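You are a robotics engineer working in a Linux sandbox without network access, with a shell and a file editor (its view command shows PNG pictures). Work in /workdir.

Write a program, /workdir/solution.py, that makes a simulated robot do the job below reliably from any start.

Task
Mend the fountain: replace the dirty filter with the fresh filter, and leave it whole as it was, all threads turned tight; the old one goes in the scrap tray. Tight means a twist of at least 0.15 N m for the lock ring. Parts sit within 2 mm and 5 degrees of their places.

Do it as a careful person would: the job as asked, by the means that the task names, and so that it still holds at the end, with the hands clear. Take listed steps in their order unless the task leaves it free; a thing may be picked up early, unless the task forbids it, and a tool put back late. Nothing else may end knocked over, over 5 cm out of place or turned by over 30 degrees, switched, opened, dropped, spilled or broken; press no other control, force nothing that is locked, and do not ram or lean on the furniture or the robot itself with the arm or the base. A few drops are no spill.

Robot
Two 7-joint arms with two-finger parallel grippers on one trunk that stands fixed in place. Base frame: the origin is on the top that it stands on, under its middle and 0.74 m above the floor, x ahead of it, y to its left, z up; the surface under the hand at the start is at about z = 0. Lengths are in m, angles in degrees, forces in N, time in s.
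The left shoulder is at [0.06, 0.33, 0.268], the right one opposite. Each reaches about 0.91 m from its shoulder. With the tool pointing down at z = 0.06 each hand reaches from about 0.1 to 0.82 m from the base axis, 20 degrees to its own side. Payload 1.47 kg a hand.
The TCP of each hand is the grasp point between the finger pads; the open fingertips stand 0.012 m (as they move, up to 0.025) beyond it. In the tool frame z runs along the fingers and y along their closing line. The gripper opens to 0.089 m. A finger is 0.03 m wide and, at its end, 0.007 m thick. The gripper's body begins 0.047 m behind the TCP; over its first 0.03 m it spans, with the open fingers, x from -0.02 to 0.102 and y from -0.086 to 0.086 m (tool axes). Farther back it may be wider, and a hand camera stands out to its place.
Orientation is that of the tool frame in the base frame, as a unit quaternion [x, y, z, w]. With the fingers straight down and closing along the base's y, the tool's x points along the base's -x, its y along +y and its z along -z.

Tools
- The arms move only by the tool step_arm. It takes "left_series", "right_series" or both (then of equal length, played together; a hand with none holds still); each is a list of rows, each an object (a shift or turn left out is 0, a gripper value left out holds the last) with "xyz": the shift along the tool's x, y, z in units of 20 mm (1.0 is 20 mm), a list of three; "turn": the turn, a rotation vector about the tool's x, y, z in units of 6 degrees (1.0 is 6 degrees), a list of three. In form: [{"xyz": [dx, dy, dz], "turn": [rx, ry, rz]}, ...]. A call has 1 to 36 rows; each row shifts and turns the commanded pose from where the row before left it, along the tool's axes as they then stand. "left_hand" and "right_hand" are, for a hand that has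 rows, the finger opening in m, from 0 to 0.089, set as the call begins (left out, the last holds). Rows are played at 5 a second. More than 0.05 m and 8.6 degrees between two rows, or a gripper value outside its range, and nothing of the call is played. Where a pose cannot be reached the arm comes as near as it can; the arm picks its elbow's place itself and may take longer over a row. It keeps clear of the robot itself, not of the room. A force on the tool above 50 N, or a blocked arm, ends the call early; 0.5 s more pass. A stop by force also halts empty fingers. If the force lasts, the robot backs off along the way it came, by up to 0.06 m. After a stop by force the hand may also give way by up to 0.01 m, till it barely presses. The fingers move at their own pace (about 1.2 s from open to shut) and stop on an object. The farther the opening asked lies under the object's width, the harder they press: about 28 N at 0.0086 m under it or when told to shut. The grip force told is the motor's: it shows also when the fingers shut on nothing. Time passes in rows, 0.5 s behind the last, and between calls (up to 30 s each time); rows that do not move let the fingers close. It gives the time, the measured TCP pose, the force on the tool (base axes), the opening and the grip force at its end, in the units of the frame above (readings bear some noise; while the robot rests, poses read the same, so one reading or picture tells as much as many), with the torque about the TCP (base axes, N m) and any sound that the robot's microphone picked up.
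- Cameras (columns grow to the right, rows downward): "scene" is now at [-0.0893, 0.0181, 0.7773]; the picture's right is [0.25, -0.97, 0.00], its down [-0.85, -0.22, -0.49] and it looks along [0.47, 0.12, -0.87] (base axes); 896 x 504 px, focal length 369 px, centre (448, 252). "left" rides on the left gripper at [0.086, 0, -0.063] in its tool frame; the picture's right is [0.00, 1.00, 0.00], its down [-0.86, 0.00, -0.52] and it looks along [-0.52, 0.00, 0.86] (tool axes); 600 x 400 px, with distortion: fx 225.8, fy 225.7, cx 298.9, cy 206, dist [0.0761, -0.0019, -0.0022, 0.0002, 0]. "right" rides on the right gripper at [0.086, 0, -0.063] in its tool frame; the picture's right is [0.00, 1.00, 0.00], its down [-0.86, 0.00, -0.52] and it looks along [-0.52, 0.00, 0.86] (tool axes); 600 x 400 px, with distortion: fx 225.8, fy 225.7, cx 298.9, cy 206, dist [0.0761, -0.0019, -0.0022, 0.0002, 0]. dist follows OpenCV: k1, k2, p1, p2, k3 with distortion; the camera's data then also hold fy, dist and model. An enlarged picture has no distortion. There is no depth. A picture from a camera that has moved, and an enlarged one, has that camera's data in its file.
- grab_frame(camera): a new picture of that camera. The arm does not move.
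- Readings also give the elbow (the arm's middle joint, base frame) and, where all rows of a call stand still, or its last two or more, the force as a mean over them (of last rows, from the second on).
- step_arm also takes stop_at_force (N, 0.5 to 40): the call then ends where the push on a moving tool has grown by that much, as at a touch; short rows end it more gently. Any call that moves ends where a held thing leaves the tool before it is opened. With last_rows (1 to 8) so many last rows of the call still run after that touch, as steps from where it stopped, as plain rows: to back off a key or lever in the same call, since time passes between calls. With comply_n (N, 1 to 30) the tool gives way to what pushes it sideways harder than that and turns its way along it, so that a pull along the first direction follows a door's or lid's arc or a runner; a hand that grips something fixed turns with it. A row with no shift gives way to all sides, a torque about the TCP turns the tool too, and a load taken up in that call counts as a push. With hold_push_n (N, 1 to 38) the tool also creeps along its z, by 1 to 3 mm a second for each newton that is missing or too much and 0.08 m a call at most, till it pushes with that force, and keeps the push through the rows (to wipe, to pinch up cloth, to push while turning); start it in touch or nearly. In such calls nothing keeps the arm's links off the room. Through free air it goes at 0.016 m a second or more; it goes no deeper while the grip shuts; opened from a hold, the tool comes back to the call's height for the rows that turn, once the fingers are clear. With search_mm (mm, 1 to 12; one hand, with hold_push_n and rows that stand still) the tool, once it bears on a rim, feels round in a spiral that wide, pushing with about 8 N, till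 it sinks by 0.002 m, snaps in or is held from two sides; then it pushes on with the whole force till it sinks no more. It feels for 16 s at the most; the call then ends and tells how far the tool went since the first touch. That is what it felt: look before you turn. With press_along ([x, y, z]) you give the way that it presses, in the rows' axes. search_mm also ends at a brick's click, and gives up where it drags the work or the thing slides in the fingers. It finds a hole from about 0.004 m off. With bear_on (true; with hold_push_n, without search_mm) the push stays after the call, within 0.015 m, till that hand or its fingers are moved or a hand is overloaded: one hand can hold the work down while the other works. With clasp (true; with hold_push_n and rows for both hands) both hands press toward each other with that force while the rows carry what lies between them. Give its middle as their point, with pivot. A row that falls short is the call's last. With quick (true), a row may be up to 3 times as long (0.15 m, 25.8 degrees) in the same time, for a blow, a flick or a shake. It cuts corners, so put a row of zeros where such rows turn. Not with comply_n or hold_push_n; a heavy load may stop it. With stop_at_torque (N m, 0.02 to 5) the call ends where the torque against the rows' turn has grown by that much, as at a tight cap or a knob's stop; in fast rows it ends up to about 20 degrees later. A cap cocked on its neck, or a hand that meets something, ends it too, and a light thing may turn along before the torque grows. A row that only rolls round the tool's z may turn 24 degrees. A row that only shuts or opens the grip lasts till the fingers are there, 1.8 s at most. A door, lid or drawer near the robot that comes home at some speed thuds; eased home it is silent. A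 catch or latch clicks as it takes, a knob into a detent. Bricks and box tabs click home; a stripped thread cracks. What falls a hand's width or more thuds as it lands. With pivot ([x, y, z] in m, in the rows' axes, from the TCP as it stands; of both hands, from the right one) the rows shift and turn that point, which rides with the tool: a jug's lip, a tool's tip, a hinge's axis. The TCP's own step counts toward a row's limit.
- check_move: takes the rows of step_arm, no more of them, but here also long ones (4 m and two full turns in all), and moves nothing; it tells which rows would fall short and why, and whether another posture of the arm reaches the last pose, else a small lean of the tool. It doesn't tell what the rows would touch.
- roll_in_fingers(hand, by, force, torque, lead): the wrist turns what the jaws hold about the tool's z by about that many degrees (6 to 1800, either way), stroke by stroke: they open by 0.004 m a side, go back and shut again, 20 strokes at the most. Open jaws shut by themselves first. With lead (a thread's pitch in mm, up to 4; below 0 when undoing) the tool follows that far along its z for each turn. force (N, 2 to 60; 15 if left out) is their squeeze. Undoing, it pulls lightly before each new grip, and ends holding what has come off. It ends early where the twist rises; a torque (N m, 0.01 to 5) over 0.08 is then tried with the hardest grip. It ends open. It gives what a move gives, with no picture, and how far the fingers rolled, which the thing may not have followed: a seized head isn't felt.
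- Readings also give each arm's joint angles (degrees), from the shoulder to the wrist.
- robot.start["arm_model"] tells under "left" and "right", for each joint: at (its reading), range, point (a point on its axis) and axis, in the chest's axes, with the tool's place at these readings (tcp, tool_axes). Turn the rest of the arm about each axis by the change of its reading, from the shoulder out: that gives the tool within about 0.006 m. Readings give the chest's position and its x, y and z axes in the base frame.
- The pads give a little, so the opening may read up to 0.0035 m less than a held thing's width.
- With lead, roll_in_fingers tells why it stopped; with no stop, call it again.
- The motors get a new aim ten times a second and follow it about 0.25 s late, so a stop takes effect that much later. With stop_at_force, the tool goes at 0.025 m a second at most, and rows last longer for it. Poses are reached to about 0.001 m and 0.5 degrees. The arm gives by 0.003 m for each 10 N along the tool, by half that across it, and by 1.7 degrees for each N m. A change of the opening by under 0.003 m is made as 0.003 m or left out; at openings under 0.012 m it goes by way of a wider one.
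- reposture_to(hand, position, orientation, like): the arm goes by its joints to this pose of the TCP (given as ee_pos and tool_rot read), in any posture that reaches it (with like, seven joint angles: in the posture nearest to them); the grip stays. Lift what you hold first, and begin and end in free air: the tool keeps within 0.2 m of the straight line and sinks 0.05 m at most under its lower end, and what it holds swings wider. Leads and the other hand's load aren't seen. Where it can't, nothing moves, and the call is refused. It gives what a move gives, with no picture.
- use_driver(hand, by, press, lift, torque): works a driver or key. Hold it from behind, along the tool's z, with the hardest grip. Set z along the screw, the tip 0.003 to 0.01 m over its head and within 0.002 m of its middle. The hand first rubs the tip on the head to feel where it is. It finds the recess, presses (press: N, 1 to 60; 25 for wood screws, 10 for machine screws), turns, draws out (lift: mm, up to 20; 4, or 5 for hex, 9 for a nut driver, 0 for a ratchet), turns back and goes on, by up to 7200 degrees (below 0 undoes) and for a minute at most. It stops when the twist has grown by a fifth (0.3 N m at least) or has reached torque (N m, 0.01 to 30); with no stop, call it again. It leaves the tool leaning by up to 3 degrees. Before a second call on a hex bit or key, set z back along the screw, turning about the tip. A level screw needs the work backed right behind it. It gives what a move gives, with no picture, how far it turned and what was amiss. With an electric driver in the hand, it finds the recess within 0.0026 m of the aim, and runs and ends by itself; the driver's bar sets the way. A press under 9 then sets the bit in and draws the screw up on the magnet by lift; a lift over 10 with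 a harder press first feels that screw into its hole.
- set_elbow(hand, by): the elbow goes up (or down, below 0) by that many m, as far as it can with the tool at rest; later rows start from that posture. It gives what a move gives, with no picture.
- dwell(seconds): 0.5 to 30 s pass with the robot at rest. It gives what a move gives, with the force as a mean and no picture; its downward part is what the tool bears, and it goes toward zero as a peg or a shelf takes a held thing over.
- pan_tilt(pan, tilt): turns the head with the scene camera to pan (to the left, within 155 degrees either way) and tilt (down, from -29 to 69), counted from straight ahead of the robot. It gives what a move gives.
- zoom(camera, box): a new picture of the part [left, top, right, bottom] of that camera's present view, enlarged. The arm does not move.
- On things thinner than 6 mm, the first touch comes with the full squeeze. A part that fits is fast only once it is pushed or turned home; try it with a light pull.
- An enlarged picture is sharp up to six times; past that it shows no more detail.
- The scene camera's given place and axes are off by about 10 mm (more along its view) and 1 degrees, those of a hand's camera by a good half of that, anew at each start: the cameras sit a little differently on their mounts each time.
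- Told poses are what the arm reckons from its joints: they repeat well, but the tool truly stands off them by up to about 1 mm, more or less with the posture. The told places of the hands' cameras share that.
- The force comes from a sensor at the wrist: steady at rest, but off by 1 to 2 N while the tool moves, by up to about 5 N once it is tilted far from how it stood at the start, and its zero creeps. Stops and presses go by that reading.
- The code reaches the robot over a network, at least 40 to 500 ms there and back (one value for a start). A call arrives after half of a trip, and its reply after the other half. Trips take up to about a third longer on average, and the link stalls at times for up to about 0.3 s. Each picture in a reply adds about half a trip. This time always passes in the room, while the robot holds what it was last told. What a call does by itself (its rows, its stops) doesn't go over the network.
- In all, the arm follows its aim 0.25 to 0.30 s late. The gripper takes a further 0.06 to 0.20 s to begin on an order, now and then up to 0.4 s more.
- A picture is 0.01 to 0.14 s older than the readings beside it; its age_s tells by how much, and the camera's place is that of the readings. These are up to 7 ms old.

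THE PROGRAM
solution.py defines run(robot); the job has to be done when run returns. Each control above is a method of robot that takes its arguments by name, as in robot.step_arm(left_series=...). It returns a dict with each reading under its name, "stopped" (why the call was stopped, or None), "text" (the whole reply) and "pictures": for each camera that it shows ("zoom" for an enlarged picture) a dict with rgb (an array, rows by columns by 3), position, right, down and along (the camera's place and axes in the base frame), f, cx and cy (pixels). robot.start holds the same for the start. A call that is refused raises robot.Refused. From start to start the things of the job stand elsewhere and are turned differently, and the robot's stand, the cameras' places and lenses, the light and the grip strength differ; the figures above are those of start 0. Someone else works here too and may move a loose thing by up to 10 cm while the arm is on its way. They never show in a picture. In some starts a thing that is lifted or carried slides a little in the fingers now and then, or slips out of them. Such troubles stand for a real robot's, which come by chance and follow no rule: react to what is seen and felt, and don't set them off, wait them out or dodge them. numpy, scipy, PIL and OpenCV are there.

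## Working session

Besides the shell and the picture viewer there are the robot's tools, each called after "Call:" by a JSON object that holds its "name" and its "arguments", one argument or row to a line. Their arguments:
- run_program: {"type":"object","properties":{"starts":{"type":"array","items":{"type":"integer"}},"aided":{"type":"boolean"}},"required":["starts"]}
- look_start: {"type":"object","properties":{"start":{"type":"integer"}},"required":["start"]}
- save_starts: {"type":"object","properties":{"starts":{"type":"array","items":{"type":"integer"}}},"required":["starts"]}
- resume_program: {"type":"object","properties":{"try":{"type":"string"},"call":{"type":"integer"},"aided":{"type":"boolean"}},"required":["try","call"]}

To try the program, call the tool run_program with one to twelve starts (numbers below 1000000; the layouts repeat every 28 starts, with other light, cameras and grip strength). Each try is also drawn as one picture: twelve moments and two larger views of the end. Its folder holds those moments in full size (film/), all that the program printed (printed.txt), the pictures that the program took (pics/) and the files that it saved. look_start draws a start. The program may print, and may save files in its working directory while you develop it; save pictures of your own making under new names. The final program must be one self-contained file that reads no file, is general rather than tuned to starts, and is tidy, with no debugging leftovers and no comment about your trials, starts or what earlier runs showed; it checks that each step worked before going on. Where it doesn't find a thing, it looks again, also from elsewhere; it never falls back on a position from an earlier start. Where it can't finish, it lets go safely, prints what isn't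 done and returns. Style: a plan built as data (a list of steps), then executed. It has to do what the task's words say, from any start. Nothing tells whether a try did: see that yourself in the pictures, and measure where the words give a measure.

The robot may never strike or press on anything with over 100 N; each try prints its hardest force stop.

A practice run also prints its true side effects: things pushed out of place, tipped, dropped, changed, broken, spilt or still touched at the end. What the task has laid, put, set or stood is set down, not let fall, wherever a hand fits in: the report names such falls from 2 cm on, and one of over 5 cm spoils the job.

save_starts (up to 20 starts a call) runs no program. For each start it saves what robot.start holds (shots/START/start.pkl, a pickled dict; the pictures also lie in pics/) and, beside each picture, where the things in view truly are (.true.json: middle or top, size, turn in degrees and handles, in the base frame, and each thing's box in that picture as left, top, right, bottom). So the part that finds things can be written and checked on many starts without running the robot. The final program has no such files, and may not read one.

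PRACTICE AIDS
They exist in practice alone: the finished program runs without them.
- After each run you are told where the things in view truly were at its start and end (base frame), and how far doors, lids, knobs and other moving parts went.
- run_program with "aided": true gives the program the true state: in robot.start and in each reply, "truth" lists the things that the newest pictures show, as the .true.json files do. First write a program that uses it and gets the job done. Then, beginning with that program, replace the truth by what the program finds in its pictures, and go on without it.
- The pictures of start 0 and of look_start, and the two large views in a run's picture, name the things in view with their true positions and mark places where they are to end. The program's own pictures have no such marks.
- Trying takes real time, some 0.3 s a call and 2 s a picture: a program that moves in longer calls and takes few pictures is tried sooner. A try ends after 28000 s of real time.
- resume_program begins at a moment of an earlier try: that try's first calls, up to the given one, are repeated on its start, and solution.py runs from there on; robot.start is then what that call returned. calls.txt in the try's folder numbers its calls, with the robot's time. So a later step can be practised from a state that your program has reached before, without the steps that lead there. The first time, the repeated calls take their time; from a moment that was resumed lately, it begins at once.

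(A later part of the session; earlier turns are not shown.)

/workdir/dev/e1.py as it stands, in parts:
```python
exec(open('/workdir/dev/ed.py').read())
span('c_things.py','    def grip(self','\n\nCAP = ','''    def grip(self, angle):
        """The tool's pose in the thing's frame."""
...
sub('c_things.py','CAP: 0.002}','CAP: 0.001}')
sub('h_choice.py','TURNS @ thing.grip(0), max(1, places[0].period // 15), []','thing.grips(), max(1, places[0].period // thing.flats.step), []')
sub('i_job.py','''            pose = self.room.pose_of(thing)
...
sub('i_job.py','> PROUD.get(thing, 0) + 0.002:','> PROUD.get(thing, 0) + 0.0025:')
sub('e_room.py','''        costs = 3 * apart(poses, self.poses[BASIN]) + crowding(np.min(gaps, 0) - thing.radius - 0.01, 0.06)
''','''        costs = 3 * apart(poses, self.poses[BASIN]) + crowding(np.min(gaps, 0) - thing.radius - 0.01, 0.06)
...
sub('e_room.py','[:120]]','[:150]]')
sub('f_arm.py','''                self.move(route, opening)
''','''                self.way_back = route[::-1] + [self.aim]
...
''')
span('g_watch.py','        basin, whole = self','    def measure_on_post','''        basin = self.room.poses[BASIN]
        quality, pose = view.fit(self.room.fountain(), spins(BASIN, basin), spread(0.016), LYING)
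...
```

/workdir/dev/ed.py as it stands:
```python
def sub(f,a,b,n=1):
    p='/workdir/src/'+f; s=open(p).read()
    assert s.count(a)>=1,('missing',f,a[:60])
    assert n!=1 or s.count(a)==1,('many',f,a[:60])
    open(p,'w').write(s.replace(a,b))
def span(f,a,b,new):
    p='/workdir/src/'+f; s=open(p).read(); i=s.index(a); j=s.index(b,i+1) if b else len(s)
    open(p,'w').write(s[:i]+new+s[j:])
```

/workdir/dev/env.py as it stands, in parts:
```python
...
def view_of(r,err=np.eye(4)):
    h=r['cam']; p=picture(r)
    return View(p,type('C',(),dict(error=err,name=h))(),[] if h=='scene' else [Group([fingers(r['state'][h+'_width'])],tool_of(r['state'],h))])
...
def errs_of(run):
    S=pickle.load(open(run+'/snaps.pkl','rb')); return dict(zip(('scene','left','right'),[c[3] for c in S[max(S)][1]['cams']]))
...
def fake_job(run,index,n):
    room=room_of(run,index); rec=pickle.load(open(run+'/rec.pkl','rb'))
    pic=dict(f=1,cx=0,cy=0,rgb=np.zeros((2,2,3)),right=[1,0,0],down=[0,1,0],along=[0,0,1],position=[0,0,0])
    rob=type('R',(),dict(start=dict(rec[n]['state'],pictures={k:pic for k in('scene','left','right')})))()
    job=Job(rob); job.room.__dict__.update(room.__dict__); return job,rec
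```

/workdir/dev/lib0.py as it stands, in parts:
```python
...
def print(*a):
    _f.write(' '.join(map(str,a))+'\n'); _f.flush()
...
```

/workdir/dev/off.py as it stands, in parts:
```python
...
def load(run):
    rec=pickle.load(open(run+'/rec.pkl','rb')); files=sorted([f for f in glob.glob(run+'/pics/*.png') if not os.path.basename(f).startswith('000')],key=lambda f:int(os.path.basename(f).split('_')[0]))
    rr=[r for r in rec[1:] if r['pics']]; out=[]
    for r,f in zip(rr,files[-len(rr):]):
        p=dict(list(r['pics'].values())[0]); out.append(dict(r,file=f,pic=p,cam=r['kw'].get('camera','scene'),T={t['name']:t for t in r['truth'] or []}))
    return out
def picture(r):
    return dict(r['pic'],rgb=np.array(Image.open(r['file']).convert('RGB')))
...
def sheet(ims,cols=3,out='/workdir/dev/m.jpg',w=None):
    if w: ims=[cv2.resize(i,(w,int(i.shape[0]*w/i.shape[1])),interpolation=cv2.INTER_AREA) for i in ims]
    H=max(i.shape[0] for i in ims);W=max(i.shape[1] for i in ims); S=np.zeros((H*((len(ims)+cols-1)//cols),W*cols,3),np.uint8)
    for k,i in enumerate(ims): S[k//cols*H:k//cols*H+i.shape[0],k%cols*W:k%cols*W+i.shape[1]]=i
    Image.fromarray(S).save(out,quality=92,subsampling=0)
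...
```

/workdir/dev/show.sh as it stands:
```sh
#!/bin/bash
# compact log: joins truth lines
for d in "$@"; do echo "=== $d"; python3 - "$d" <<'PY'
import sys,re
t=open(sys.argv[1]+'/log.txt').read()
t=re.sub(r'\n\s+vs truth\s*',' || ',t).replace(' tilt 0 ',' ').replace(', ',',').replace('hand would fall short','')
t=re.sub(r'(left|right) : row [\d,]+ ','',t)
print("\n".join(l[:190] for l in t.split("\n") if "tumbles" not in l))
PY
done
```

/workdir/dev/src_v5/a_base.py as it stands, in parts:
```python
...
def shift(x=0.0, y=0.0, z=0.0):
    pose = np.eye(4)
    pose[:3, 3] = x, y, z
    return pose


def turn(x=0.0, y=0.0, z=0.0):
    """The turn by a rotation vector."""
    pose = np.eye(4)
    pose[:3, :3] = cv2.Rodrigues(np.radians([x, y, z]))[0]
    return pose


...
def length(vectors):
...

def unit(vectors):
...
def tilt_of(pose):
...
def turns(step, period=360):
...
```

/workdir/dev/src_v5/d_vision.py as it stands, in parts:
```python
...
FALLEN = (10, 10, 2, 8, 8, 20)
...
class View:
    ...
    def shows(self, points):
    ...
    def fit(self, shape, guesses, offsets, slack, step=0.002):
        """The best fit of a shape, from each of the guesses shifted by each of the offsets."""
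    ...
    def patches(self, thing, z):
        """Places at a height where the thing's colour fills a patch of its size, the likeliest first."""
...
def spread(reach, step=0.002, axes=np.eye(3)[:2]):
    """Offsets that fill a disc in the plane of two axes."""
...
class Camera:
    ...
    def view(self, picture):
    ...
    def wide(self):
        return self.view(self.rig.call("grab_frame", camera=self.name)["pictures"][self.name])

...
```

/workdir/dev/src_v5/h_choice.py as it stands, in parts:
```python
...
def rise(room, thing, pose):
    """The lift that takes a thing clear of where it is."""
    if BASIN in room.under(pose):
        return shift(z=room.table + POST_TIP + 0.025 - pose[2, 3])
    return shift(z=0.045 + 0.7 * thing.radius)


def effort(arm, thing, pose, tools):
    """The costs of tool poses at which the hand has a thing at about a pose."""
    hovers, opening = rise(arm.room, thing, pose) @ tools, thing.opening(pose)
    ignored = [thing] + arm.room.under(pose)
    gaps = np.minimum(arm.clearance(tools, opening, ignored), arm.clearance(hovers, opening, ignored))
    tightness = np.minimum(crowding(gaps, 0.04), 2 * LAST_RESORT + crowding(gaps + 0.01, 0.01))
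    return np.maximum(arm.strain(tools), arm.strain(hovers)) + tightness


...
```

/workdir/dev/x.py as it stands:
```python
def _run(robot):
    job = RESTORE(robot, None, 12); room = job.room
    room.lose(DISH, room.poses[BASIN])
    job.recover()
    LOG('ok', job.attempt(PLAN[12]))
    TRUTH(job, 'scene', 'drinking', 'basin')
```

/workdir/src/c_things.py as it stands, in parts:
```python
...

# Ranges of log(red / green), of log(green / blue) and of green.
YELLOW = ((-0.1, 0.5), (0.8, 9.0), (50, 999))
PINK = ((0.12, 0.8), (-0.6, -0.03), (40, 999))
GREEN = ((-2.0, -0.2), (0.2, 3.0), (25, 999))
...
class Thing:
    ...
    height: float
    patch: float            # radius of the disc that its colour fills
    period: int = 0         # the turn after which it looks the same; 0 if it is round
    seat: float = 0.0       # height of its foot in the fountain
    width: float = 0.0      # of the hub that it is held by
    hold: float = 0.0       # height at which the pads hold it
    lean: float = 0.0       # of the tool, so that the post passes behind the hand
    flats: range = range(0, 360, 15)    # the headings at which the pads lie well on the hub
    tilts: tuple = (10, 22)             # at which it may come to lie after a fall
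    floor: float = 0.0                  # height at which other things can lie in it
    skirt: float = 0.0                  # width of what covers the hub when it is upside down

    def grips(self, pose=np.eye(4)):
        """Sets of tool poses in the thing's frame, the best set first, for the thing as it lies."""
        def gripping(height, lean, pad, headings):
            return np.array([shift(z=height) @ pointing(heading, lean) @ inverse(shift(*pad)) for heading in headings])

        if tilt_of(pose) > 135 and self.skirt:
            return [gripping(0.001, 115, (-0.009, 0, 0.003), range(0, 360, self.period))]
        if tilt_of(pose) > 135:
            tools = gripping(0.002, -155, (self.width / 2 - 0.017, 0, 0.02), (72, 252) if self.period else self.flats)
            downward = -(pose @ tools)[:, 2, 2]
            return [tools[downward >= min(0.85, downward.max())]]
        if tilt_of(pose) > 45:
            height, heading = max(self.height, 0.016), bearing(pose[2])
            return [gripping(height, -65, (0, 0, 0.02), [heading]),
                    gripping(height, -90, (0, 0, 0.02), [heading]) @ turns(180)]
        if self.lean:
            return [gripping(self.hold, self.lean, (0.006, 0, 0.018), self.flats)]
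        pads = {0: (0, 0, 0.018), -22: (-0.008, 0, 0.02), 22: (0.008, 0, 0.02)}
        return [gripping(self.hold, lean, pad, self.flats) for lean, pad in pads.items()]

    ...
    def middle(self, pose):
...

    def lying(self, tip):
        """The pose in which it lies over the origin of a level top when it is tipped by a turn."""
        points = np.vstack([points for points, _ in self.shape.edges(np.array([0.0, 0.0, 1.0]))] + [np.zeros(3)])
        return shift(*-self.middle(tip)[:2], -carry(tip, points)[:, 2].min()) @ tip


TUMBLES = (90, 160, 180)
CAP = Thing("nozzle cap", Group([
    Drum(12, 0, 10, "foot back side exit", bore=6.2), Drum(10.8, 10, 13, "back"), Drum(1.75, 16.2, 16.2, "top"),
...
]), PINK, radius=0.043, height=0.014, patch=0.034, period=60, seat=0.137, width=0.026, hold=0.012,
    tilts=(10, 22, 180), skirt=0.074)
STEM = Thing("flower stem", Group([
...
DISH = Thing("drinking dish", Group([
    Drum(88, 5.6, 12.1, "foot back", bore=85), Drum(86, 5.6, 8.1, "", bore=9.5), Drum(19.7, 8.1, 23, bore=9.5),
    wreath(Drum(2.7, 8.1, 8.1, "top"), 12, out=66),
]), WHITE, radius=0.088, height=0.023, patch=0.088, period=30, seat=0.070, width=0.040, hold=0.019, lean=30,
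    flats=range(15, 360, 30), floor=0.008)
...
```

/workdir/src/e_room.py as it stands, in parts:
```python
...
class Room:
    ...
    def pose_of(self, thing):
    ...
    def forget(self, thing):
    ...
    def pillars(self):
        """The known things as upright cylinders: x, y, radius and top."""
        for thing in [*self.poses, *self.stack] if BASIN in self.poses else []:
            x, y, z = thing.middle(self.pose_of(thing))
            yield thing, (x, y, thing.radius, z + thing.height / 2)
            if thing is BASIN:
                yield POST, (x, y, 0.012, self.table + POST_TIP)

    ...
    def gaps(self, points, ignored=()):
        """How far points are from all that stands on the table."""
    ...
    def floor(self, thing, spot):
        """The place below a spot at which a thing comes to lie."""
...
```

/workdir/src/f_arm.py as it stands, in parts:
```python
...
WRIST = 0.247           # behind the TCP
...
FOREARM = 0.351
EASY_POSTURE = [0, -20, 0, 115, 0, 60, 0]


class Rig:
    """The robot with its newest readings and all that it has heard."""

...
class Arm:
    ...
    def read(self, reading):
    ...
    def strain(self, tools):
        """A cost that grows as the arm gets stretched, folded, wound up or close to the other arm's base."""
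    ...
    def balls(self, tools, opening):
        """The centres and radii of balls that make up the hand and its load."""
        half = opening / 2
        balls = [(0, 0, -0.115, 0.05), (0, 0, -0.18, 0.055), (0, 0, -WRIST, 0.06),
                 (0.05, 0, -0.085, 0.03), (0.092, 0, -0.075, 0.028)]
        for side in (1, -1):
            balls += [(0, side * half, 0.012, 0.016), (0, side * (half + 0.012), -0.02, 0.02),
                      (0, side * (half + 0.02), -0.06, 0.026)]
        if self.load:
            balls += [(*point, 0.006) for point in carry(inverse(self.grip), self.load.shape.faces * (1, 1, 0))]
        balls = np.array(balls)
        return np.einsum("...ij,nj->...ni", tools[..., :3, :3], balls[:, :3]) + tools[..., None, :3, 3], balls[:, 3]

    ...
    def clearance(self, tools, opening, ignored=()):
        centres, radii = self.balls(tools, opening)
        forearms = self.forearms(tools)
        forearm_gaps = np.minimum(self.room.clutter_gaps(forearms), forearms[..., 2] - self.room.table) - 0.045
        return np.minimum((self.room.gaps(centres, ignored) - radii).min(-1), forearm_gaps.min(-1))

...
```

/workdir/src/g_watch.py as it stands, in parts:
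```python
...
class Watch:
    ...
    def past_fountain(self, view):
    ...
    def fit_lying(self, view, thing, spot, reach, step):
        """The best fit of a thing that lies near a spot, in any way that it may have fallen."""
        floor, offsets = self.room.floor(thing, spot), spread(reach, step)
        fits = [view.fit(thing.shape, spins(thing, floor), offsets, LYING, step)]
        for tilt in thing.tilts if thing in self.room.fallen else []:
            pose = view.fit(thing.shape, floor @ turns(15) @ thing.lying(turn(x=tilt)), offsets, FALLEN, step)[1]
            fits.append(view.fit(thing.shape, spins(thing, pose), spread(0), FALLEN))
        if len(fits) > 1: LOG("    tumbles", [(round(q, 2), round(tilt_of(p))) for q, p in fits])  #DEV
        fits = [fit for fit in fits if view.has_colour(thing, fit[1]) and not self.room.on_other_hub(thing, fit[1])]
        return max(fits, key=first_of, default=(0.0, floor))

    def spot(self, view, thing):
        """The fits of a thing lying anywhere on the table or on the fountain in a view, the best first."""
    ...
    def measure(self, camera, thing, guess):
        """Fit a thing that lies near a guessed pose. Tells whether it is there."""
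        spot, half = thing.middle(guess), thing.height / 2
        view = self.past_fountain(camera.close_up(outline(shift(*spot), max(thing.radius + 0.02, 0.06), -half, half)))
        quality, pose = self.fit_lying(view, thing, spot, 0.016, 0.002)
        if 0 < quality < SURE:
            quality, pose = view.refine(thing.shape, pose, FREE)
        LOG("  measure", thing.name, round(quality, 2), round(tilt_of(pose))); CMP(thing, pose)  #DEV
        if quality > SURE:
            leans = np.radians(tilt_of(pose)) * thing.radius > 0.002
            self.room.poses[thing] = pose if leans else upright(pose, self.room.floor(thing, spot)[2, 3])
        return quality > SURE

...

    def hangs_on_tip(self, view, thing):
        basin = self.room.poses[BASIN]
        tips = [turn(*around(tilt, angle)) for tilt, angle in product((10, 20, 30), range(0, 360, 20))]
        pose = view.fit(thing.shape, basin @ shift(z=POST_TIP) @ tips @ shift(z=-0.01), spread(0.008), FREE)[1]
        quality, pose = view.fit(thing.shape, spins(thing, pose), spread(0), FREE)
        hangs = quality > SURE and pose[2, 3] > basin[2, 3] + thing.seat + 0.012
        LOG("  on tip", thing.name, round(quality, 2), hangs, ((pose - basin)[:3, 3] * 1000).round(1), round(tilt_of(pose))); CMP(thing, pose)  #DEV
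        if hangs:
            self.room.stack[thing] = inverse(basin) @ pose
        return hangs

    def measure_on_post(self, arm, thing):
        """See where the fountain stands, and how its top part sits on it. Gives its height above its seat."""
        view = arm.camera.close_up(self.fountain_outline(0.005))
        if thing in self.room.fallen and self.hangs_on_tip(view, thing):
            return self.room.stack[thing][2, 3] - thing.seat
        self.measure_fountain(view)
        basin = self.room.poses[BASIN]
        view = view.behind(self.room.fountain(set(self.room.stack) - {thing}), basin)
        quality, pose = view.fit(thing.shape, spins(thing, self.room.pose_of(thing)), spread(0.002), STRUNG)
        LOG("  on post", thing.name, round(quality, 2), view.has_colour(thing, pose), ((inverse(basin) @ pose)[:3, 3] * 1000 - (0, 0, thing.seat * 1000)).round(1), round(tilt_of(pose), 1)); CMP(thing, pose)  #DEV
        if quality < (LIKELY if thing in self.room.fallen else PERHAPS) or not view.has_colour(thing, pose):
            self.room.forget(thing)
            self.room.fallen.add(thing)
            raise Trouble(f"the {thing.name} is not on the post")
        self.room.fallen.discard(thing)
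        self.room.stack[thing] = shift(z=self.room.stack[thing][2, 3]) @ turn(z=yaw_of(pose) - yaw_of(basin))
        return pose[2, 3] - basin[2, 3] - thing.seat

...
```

```bash
cd /workdir && sed -n '146,215p' src/d_vision.py; cat > dev/e2.py <<'E'
exec(open('/workdir/dev/ed.py').read())
span('g_watch.py','    def hangs_on_tip','    def measure_on_post','')
sub('g_watch.py','''        if thing in self.room.fallen and self.hangs_on_tip(view, thing):
            return self.room.stack[thing][2, 3] - thing.seat
''','')
E
python3 dev/e2.py; cat > dev/lean.py <<'E'
exec(open('/workdir/dev/env.py').read())
import time
CMP=lambda *a:0
R=load('runs/049_start78'); job,_=fake_job('runs/048_start78',12,365); E=errs_of('runs/048_start78'); room=job.room; W=job.watch
room.forget(DISH); room.fallen.add(DISH); C=np.array([0.229,0.065,0.129])
def V(r):
    v=view_of(r,E[r['cam']]); v.camera.arm=None; return v
E
python3 - <<'E'
exec(open('/workdir/dev/lean.py').read())
ims=[]
for r in R[:24]:
    if r['name']!='grab_frame': continue
    v=V(r)
    if not v.shows(C[None])[0]: continue
    sp=list(W.past_fountain(v).patches(DISH,0.065))
    d=[round(float(length(np.cross(unit(s-v.eye),C-v.eye)))*1000) for s in sp]
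    print(r['n'],r['cam'],d)
    ims.append(picture(r)['rgb'])
sheet(ims[:6],3,w=500)
E
```

```text
    def patches(self, thing, z):
        """Places at a height where the thing's colour fills a patch of its size, the likeliest first."""
        cells = ground(0.004, z)
        mask = sample(self.mask(thing.colour), self.project(cells))
        inner, outer = thing.patch / 0.004, 1.2 * thing.patch / 0.004 + 3
        out = length(np.moveaxis(np.indices((2 * int(outer) + 1,) * 2), 0, 2) - int(outer))
        disc, border = out <= inner, (out > 1.1 * inner + 1) & (out <= outer)
        score = cv2.filter2D(mask, -1, disc / disc.sum() - border / border.sum())
        while score.max() > 0.35:
            spot = cells[np.unravel_index(score.argmax(), score.shape)]
            if self.shows(spot + circle(thing.radius, 0)[0]).mean() > 0.65:
                yield spot
            score[length(cells - spot) < thing.patch + 0.02] = 0


def sample(image, pixels):
    return ndimage.map_coordinates(image, [pixels[..., 1], pixels[..., 0]], np.result_type(image, float), order=1)


def ground(step, z=0.0):
    """A grid of points over all that the arms can reach."""
    x, y = np.mgrid[-0.3:0.85:step, -0.95:0.95:step]
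    return np.stack([x, y, np.full_like(x, z)], -1)


def spread(reach, step=0.002, axes=np.eye(3)[:2]):
    """Offsets that fill a disc in the plane of two axes."""
    marks = step * np.arange(-round(reach / step), round(reach / step) + 1)
    return np.array([pair for pair in product(marks, marks) if np.hypot(*pair) <= reach + step / 2]) @ axes


def spins(thing, pose):
    """The pose at all the turns about its axis that look different."""
    return pose @ turns(5 if thing.radius > 0.05 else 10, thing.period or 1)


class Camera:
    def __init__(self, rig, name, arm=None):
        picture = rig.robot.start["pictures"][name]
        self.rig, self.name, self.arm = rig, name, arm
        self.lens, self.size = lens_of(picture), np.array(picture["rgb"].shape[1::-1])
        self.mount = inverse(self.carrier) @ told_pose(picture)
        self.error = np.eye(4)

    @property
    def carrier(self):
        return self.arm.pose if self.arm else np.eye(4)

    def view(self, picture):
        blockers = [Group([fingers(self.arm.opening)], self.arm.pose)] if self.arm else []
        return View(picture, self, blockers)

    def wide(self):
        return self.view(self.rig.call("grab_frame", camera=self.name)["pictures"][self.name])

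    def close_up(self, points):
        """An enlarged view that takes in the points."""
        local = carry(inverse(self.carrier @ self.mount @ self.error), points)
        rays = (local / local[:, 2:].clip(0.01)).clip((-1.5, -1.5, 1), (1.5, 1.5, 1))
        pixels = cv2.projectPoints(rays, np.zeros(3), np.zeros(3), *self.lens)[0][:, 0].clip(0, self.size)
        half = self.size / 2 * np.clip((np.ptp(pixels, axis=0) / self.size).max(), 1 / 6, 1)
        middle = ((pixels.min(0) + pixels.max(0)) / 2).clip(half, self.size - half)
        box = np.concatenate([middle - half, middle + half]).round().tolist()
        return self.view(self.rig.call("zoom", camera=self.name, box=box)["pictures"]["zoom"])
2 right [128, 43, 128, 108, 82]
6 right [89, 82, 87, 92, 109, 26, 41, 66]
14 scene [423, 403, 39, 330, 294, 198, 556, 391, 407, 335, 311, 559, 171, 293, 386, 461]
18 scene [423, 403, 39, 333, 294, 198, 556, 407, 391, 335, 311, 171, 559, 293, 386, 461]
29 left [14, 266, 166, 233, 241]
54 right [340, 337, 403, 582, 586]
58 right [18, 173, 335, 271, 219, 194, 245, 331, 237]
61 right [14, 461, 63, 327, 304, 362]
```

View /workdir/dev/m.jpg

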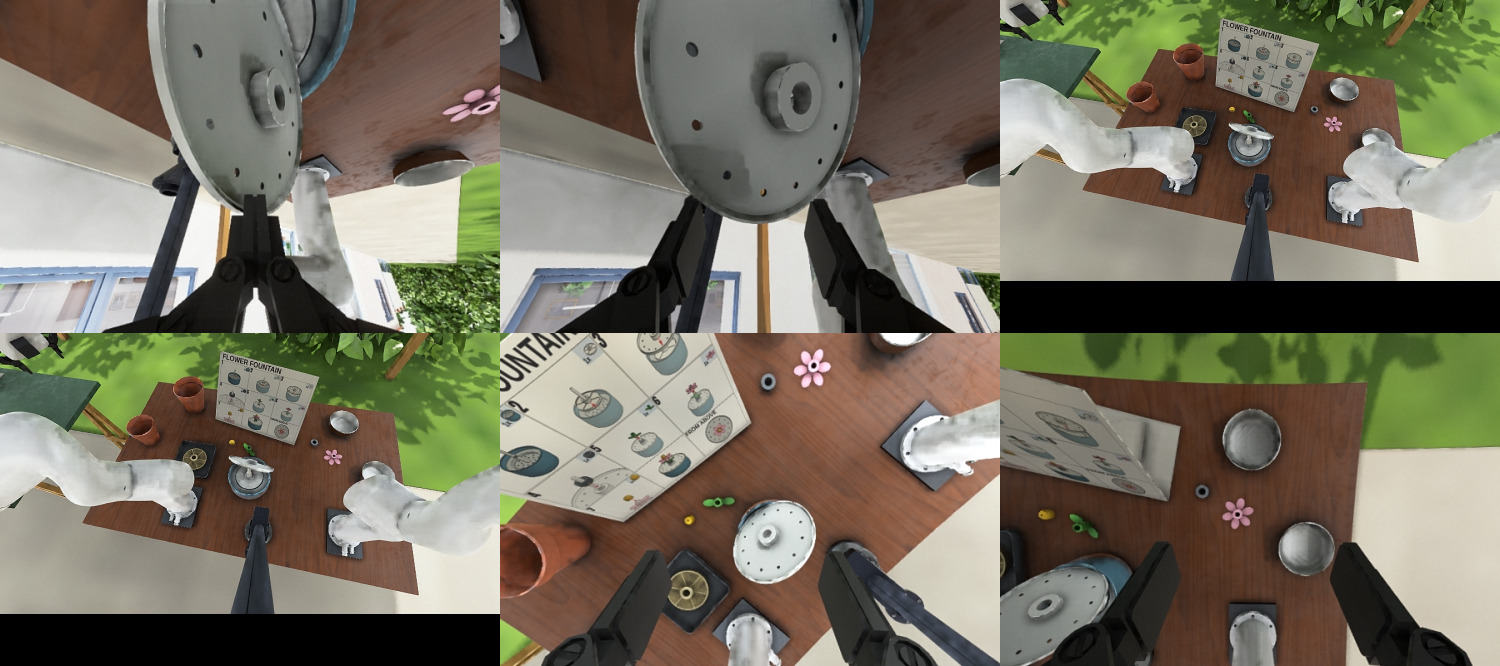

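```bash
cd /workdir && cat > dev/e2.py <<'E'
exec(open('/workdir/dev/ed.py').read())
sub('g_watch.py','''        floor, offsets = self.room.floor(thing, spot), spread(reach, step)
''','''        floor, offsets, ray = self.room.floor(thing, spot), spread(reach, step), view.eye - spot
''')
sub('g_watch.py','''            pose = view.fit(thing.shape, floor @ turns(15) @ thing.lying(turn(x=tilt)), offsets, FALLEN, step)[1]
''','''            tipped = floor @ turns(12) @ thing.lying(turn(x=tilt))
            along_ray = shift(*ray[:2] * (thing.middle(tipped[0]) - spot)[2] / ray[2])
            pose = view.fit(thing.shape, along_ray @ tipped, offsets, FALLEN, step)[1]
''')
sub('c_things.py','tilts: tuple = (10, 22)             #','tilts: tuple = LEANS                #')
sub('c_things.py','TUMBLES = (90, 160, 180)\n','')
sub('c_things.py','tilts=(10, 22, 180)','tilts=(*LEANS, 180)')
sub('c_things.py','''

# Ranges of log''','''
LEANS = (8, 16, 24, 32, 40, 48, 56, 64)
TUMBLES = (20, 90, 160, 180)

# Ranges of log''')
E
python3 dev/e2.py; python3 - <<'E'
exec(open('/workdir/dev/lean.py').read())
LOG=lambda *a:0
for r in R:
    if r['n'] not in(6,14,29,58,61): continue
    v=V(r); t=time.time()
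    F=W.spot(v,DISH)
    print(r['n'],r['cam'],round(time.time()-t),[(round(q,2),round(tilt_of(p)),((DISH.middle(p)-C)*1000).round()) for q,p in F[:2]])
E
```

```text
6 right 9 [(0.78, 57, array([0., 1., 1.])), (0.36, 70, array([-129., -150.,  -61.]))]
14 scene 9 [(0.29, 31, array([-47.,   7., -25.])), (0.25, 67, array([-76., 321., -55.]))]
29 left 5 [(0.76, 58, array([ 1., -1.,  1.]))]
58 right 5 [(0.74, 58, array([1., 0., 1.]))]
61 right 9 [(0.79, 57, array([ 1.,  0., -0.])), (0.4, 57, array([-117.,  142.,  -60.]))]
```

```bash
cd /workdir && cat > dev/e2.py <<'E'
exec(open('/workdir/dev/ed.py').read())
sub('c_things.py','if tilt_of(pose) > 45:','if tilt_of(pose) > 70:')
sub('c_things.py','''    def lying(self, tip):''','''    def dip(self, pose):
        """How far its rim reaches above and below its middle for being tilted."""
        return self.radius * length(pose[2, :2])

    def lying(self, tip):''')
sub('g_watch.py','''            leans = np.radians(tilt_of(pose)) * thing.radius > 0.002
''','''            leans = thing.dip(pose) > 0.002 or tilt_of(pose) > 90
''')
sub('e_room.py','z + thing.height / 2)','z + thing.height / 2 + thing.dip(self.pose_of(thing)))')
sub('h_choice.py','POST_TIP + 0.025 - pose[2, 3])','POST_TIP + 0.025 + thing.dip(pose) - pose[2, 3])')
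sub('h_choice.py','''arm.strain(hovers)) + tightness''','''arm.strain(hovers)) + tightness + 3 * (1 + tools[..., 2, 2])''')
sub('f_arm.py','''        return np.minimum((self.room.gaps(centres, ignored) - radii).min(-1), forearm_gaps.min(-1))''',
'''        table_gaps = 2 * (centres[..., 2] - radii - self.room.table)[..., :len(HAND)]
        return np.concatenate([self.room.gaps(centres, ignored) - radii, forearm_gaps, table_gaps], -1).min(-1)''')
sub('f_arm.py','''        half = opening / 2
        balls = [(0, 0, -0.115, 0.05), (0, 0, -0.18, 0.055), (0, 0, -WRIST, 0.06),
                 (0.05, 0, -0.085, 0.03), (0.092, 0, -0.075, 0.028)]
''','''        balls, half = list(HAND), opening / 2
''')
sub('f_arm.py','''EASY_POSTURE = [0, -20, 0, 115, 0, 60, 0]
''','''EASY_POSTURE = [0, -20, 0, 115, 0, 60, 0]
# The gripper's body and its camera as balls in the tool frame: x, y, z and radius.
HAND = [(0, 0, -0.115, 0.05), (0, 0, -0.18, 0.055), (0, 0, -WRIST, 0.06),
        (0.05, 0, -0.085, 0.03), (0.092, 0, -0.075, 0.028)]
''')
E
python3 dev/e2.py; dev/exp.sh runs/048_start78 dev/x.py
```

```text
NO MEMBER other width 674
```

Call:
{"name": "resume_program", "arguments": {
  "try": "048_start78",
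  "call": 365,
  "aided": true
}}

```text
start 78: the program ran to its end; ended at 1067 s after 155 calls; force stops 0; side effects: none; picture: runs/050_start78/film.png
truly, at the start (base frame, m): fountain basin middle [0.204, 0.071, 0.072], turned -129.0 degrees; drinking dish middle [0.204, 0.071, 0.074], turned -129.0 degrees; fresh filter middle [0.197, -0.265, 0.003], turned -87.0 degrees; flower stem middle [0.204, 0.071, 0.114], turned -129.0 degrees; petal ring middle [0.204, 0.071, 0.136], turned -129.0 degrees; lock ring middle [0.204, 0.071, 0.092], turned -129.0 degrees; nozzle cap middle [0.204, 0.071, 0.153], turned -129.0 degrees; scrap top [0.269, 0.339, -0.004], turned -91.0 degrees; fountain leaflet middle [0.564, 0.077, 0.125], turned -103.0 degrees; scrap tray middle [0.269, 0.339, 0.003], turned -91.0 degrees
truly, at the end (base frame, m): fountain basin middle [0.204, 0.07, 0.072], turned -116.0 degrees; drinking dish middle [0.204, 0.071, 0.074], turned 34.0 degrees; flower stem middle [0.36, 0.1, 0.007], turned -135.0 degrees; petal ring middle [0.39, -0.29, -0.001], turned -135.0 degrees; lock ring middle [0.45, -0.2, -0.001], turned -93.0 degrees; dirty filter middle [0.27, 0.338, 0.007], turned 149.0 degrees; scrap top [0.269, 0.339, -0.004], turned -91.0 degrees; scrap tray middle [0.269, 0.339, 0.003], turned -91.0 degrees; fountain leaflet middle [0.564, 0.077, 0.125], turned -103.0 degrees; clay flowerpot middle [0.35, 0.587, 0.045], turned -91.0 degrees
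put back the drinking dish: the fountain is not to be seen
```

```bash
cd /workdir && dev/show.sh runs/050_start78 | cut -c1-170 | head -34
```

```text
=== runs/050_start78
  holds drinking dish [('r',0.8,-144)] 18
  fountain 0.12 || [11.3,-11.2,1.2] -14 [5]
  sight right 0.17 [0.1015,-0.233,-0.0051] 8.3 || [-97.8,-292.4,2.0] -2 [7]
  sight right 0.08 [0.1854,0.0454,-0.0077] 0.8 || [-18.5,-23.6,0.3] -8 [8]
  sight right 0.05 [-0.1156,-0.3476,-0.0036] 13.4 || [-337.8,-414.4,2.2] -2 [9]
  sight scene 0.38 [0.1919,0.074,-0.0182] 11.4 || [3.5,1.2,-11.8] -7 [15]
  sight scene 0.03 [-0.1533,-0.1622,-0.02] 14.2 || [-349.8,-214.1,-14.5] -5 [16]
  sight scene 0.04 [-0.1891,0.1316,0.0096] 13.6 || [-387.7,43.7,15.3] -4 [17]
  sight left 0.1 [0.0917,0.3911,-0.0214] 14.9 || [-113.1,300.6,-16.0] -1 [21]
  sight left 0.1 [0.581,0.2491,0.0095] 14.4 || [357.4,182.4,15.0] -5 [22]
  sight left 0.07 [0.3358,0.9248,0.0044] 9.7 || [145.3,855.5,11.3] -5 [23]
  sight left 0.13 [0.1097,0.341,-0.0123] 14.9 || [-76.2,261.2,-7.0] -3 [28]
  sight left 0.05 [0.3812,0.7214,0.0076] 13.9 || [196.2,648.5,13.2] -4 [29]
  sight left 0.09 [0.541,-0.0822,0.0083] 15.1 || [336.9,-131.3,13.5] -9 [30]
  sight left 0.26 [0.1955,0.0771,0.0002] 13.9 || [7.8,-2.9,5.8] -7 [35]
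  sight left 0.18 [0.052,-0.2745,-0.0074] 15.3 || [-140.2,-362.1,-2.2] -4 [36]
  sight left 0.29 [0.0501,0.319,-0.0187] 12.0 || [-137.4,247.0,-12.5] -5 [37]
  sight left 0.17 [0.0993,0.3311,-0.0224] 13.3 || [-92.7,247.0,-16.5] -1 [41]
  sight left 0.4 [0.2036,0.0672,0.0075] 7.9 || [10.5,-1.8,14.7] -2 [42]
  sight left 0.09 [0.7215,0.2497,-0.0029] 14.6 || [518.2,159.5,2.5] -3 [43]
  sight left 0.16 [0.1169,0.3531,0.0029] 11.0 || [-71.8,283.2,9.4] -4 [48]
  sight left 0.04 [0.3915,0.7424,0.0092] 13.2 || [203.7,681.0,15.1] -4 [49]
  sight left 0.11 [0.5772,0.2275,0.0081] 9.0 || [361.9,162.7,15.2] -5 [50]
  sight left 0.14 [0.0586,0.3957,-0.0224] 15.7 || [-154.3,305.9,-17.4] -1 [56]
  sight left 0.06 [0.2746,0.7583,0.0095] 11.3 || [56.6,695.3,16.0] -3 [57]
  sight left 0.05 [0.2506,0.9043,0.0084] 10.5 || [40.0,847.3,15.1] -3 [58]
  sight left 0.12 [0.0149,0.3769,0.0045] 5.0 || [-185.3,301.0,12.2] -2 [62]
  sight left 0.05 [0.1073,0.8029,0.0104] 10.5 || [-105.0,721.0,17.1] -5 [63]
  sight left 0.06 [0.0991,0.9251,0.0062] 13.5 || [-120.7,845.2,12.0] -4 [64]
  sight right 0.23 [0.0509,-0.333,-0.022] 11.8 || [-137.8,-408.6,-15.7] -7 [71]
  sight right 0.06 [0.3563,-0.6912,0.009] 13.6 || [162.3,-745.2,14.7] -5 [72]
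  sight right 0.15 [0.5363,-0.3863,0.0071] 11.9 || [348.8,-456.6,13.4] -2 [73]
  sight right 0.13 [0.5321,-0.0757,0.0039] 10.3 || [331.0,-131.6,10.6] -3 [78]
```

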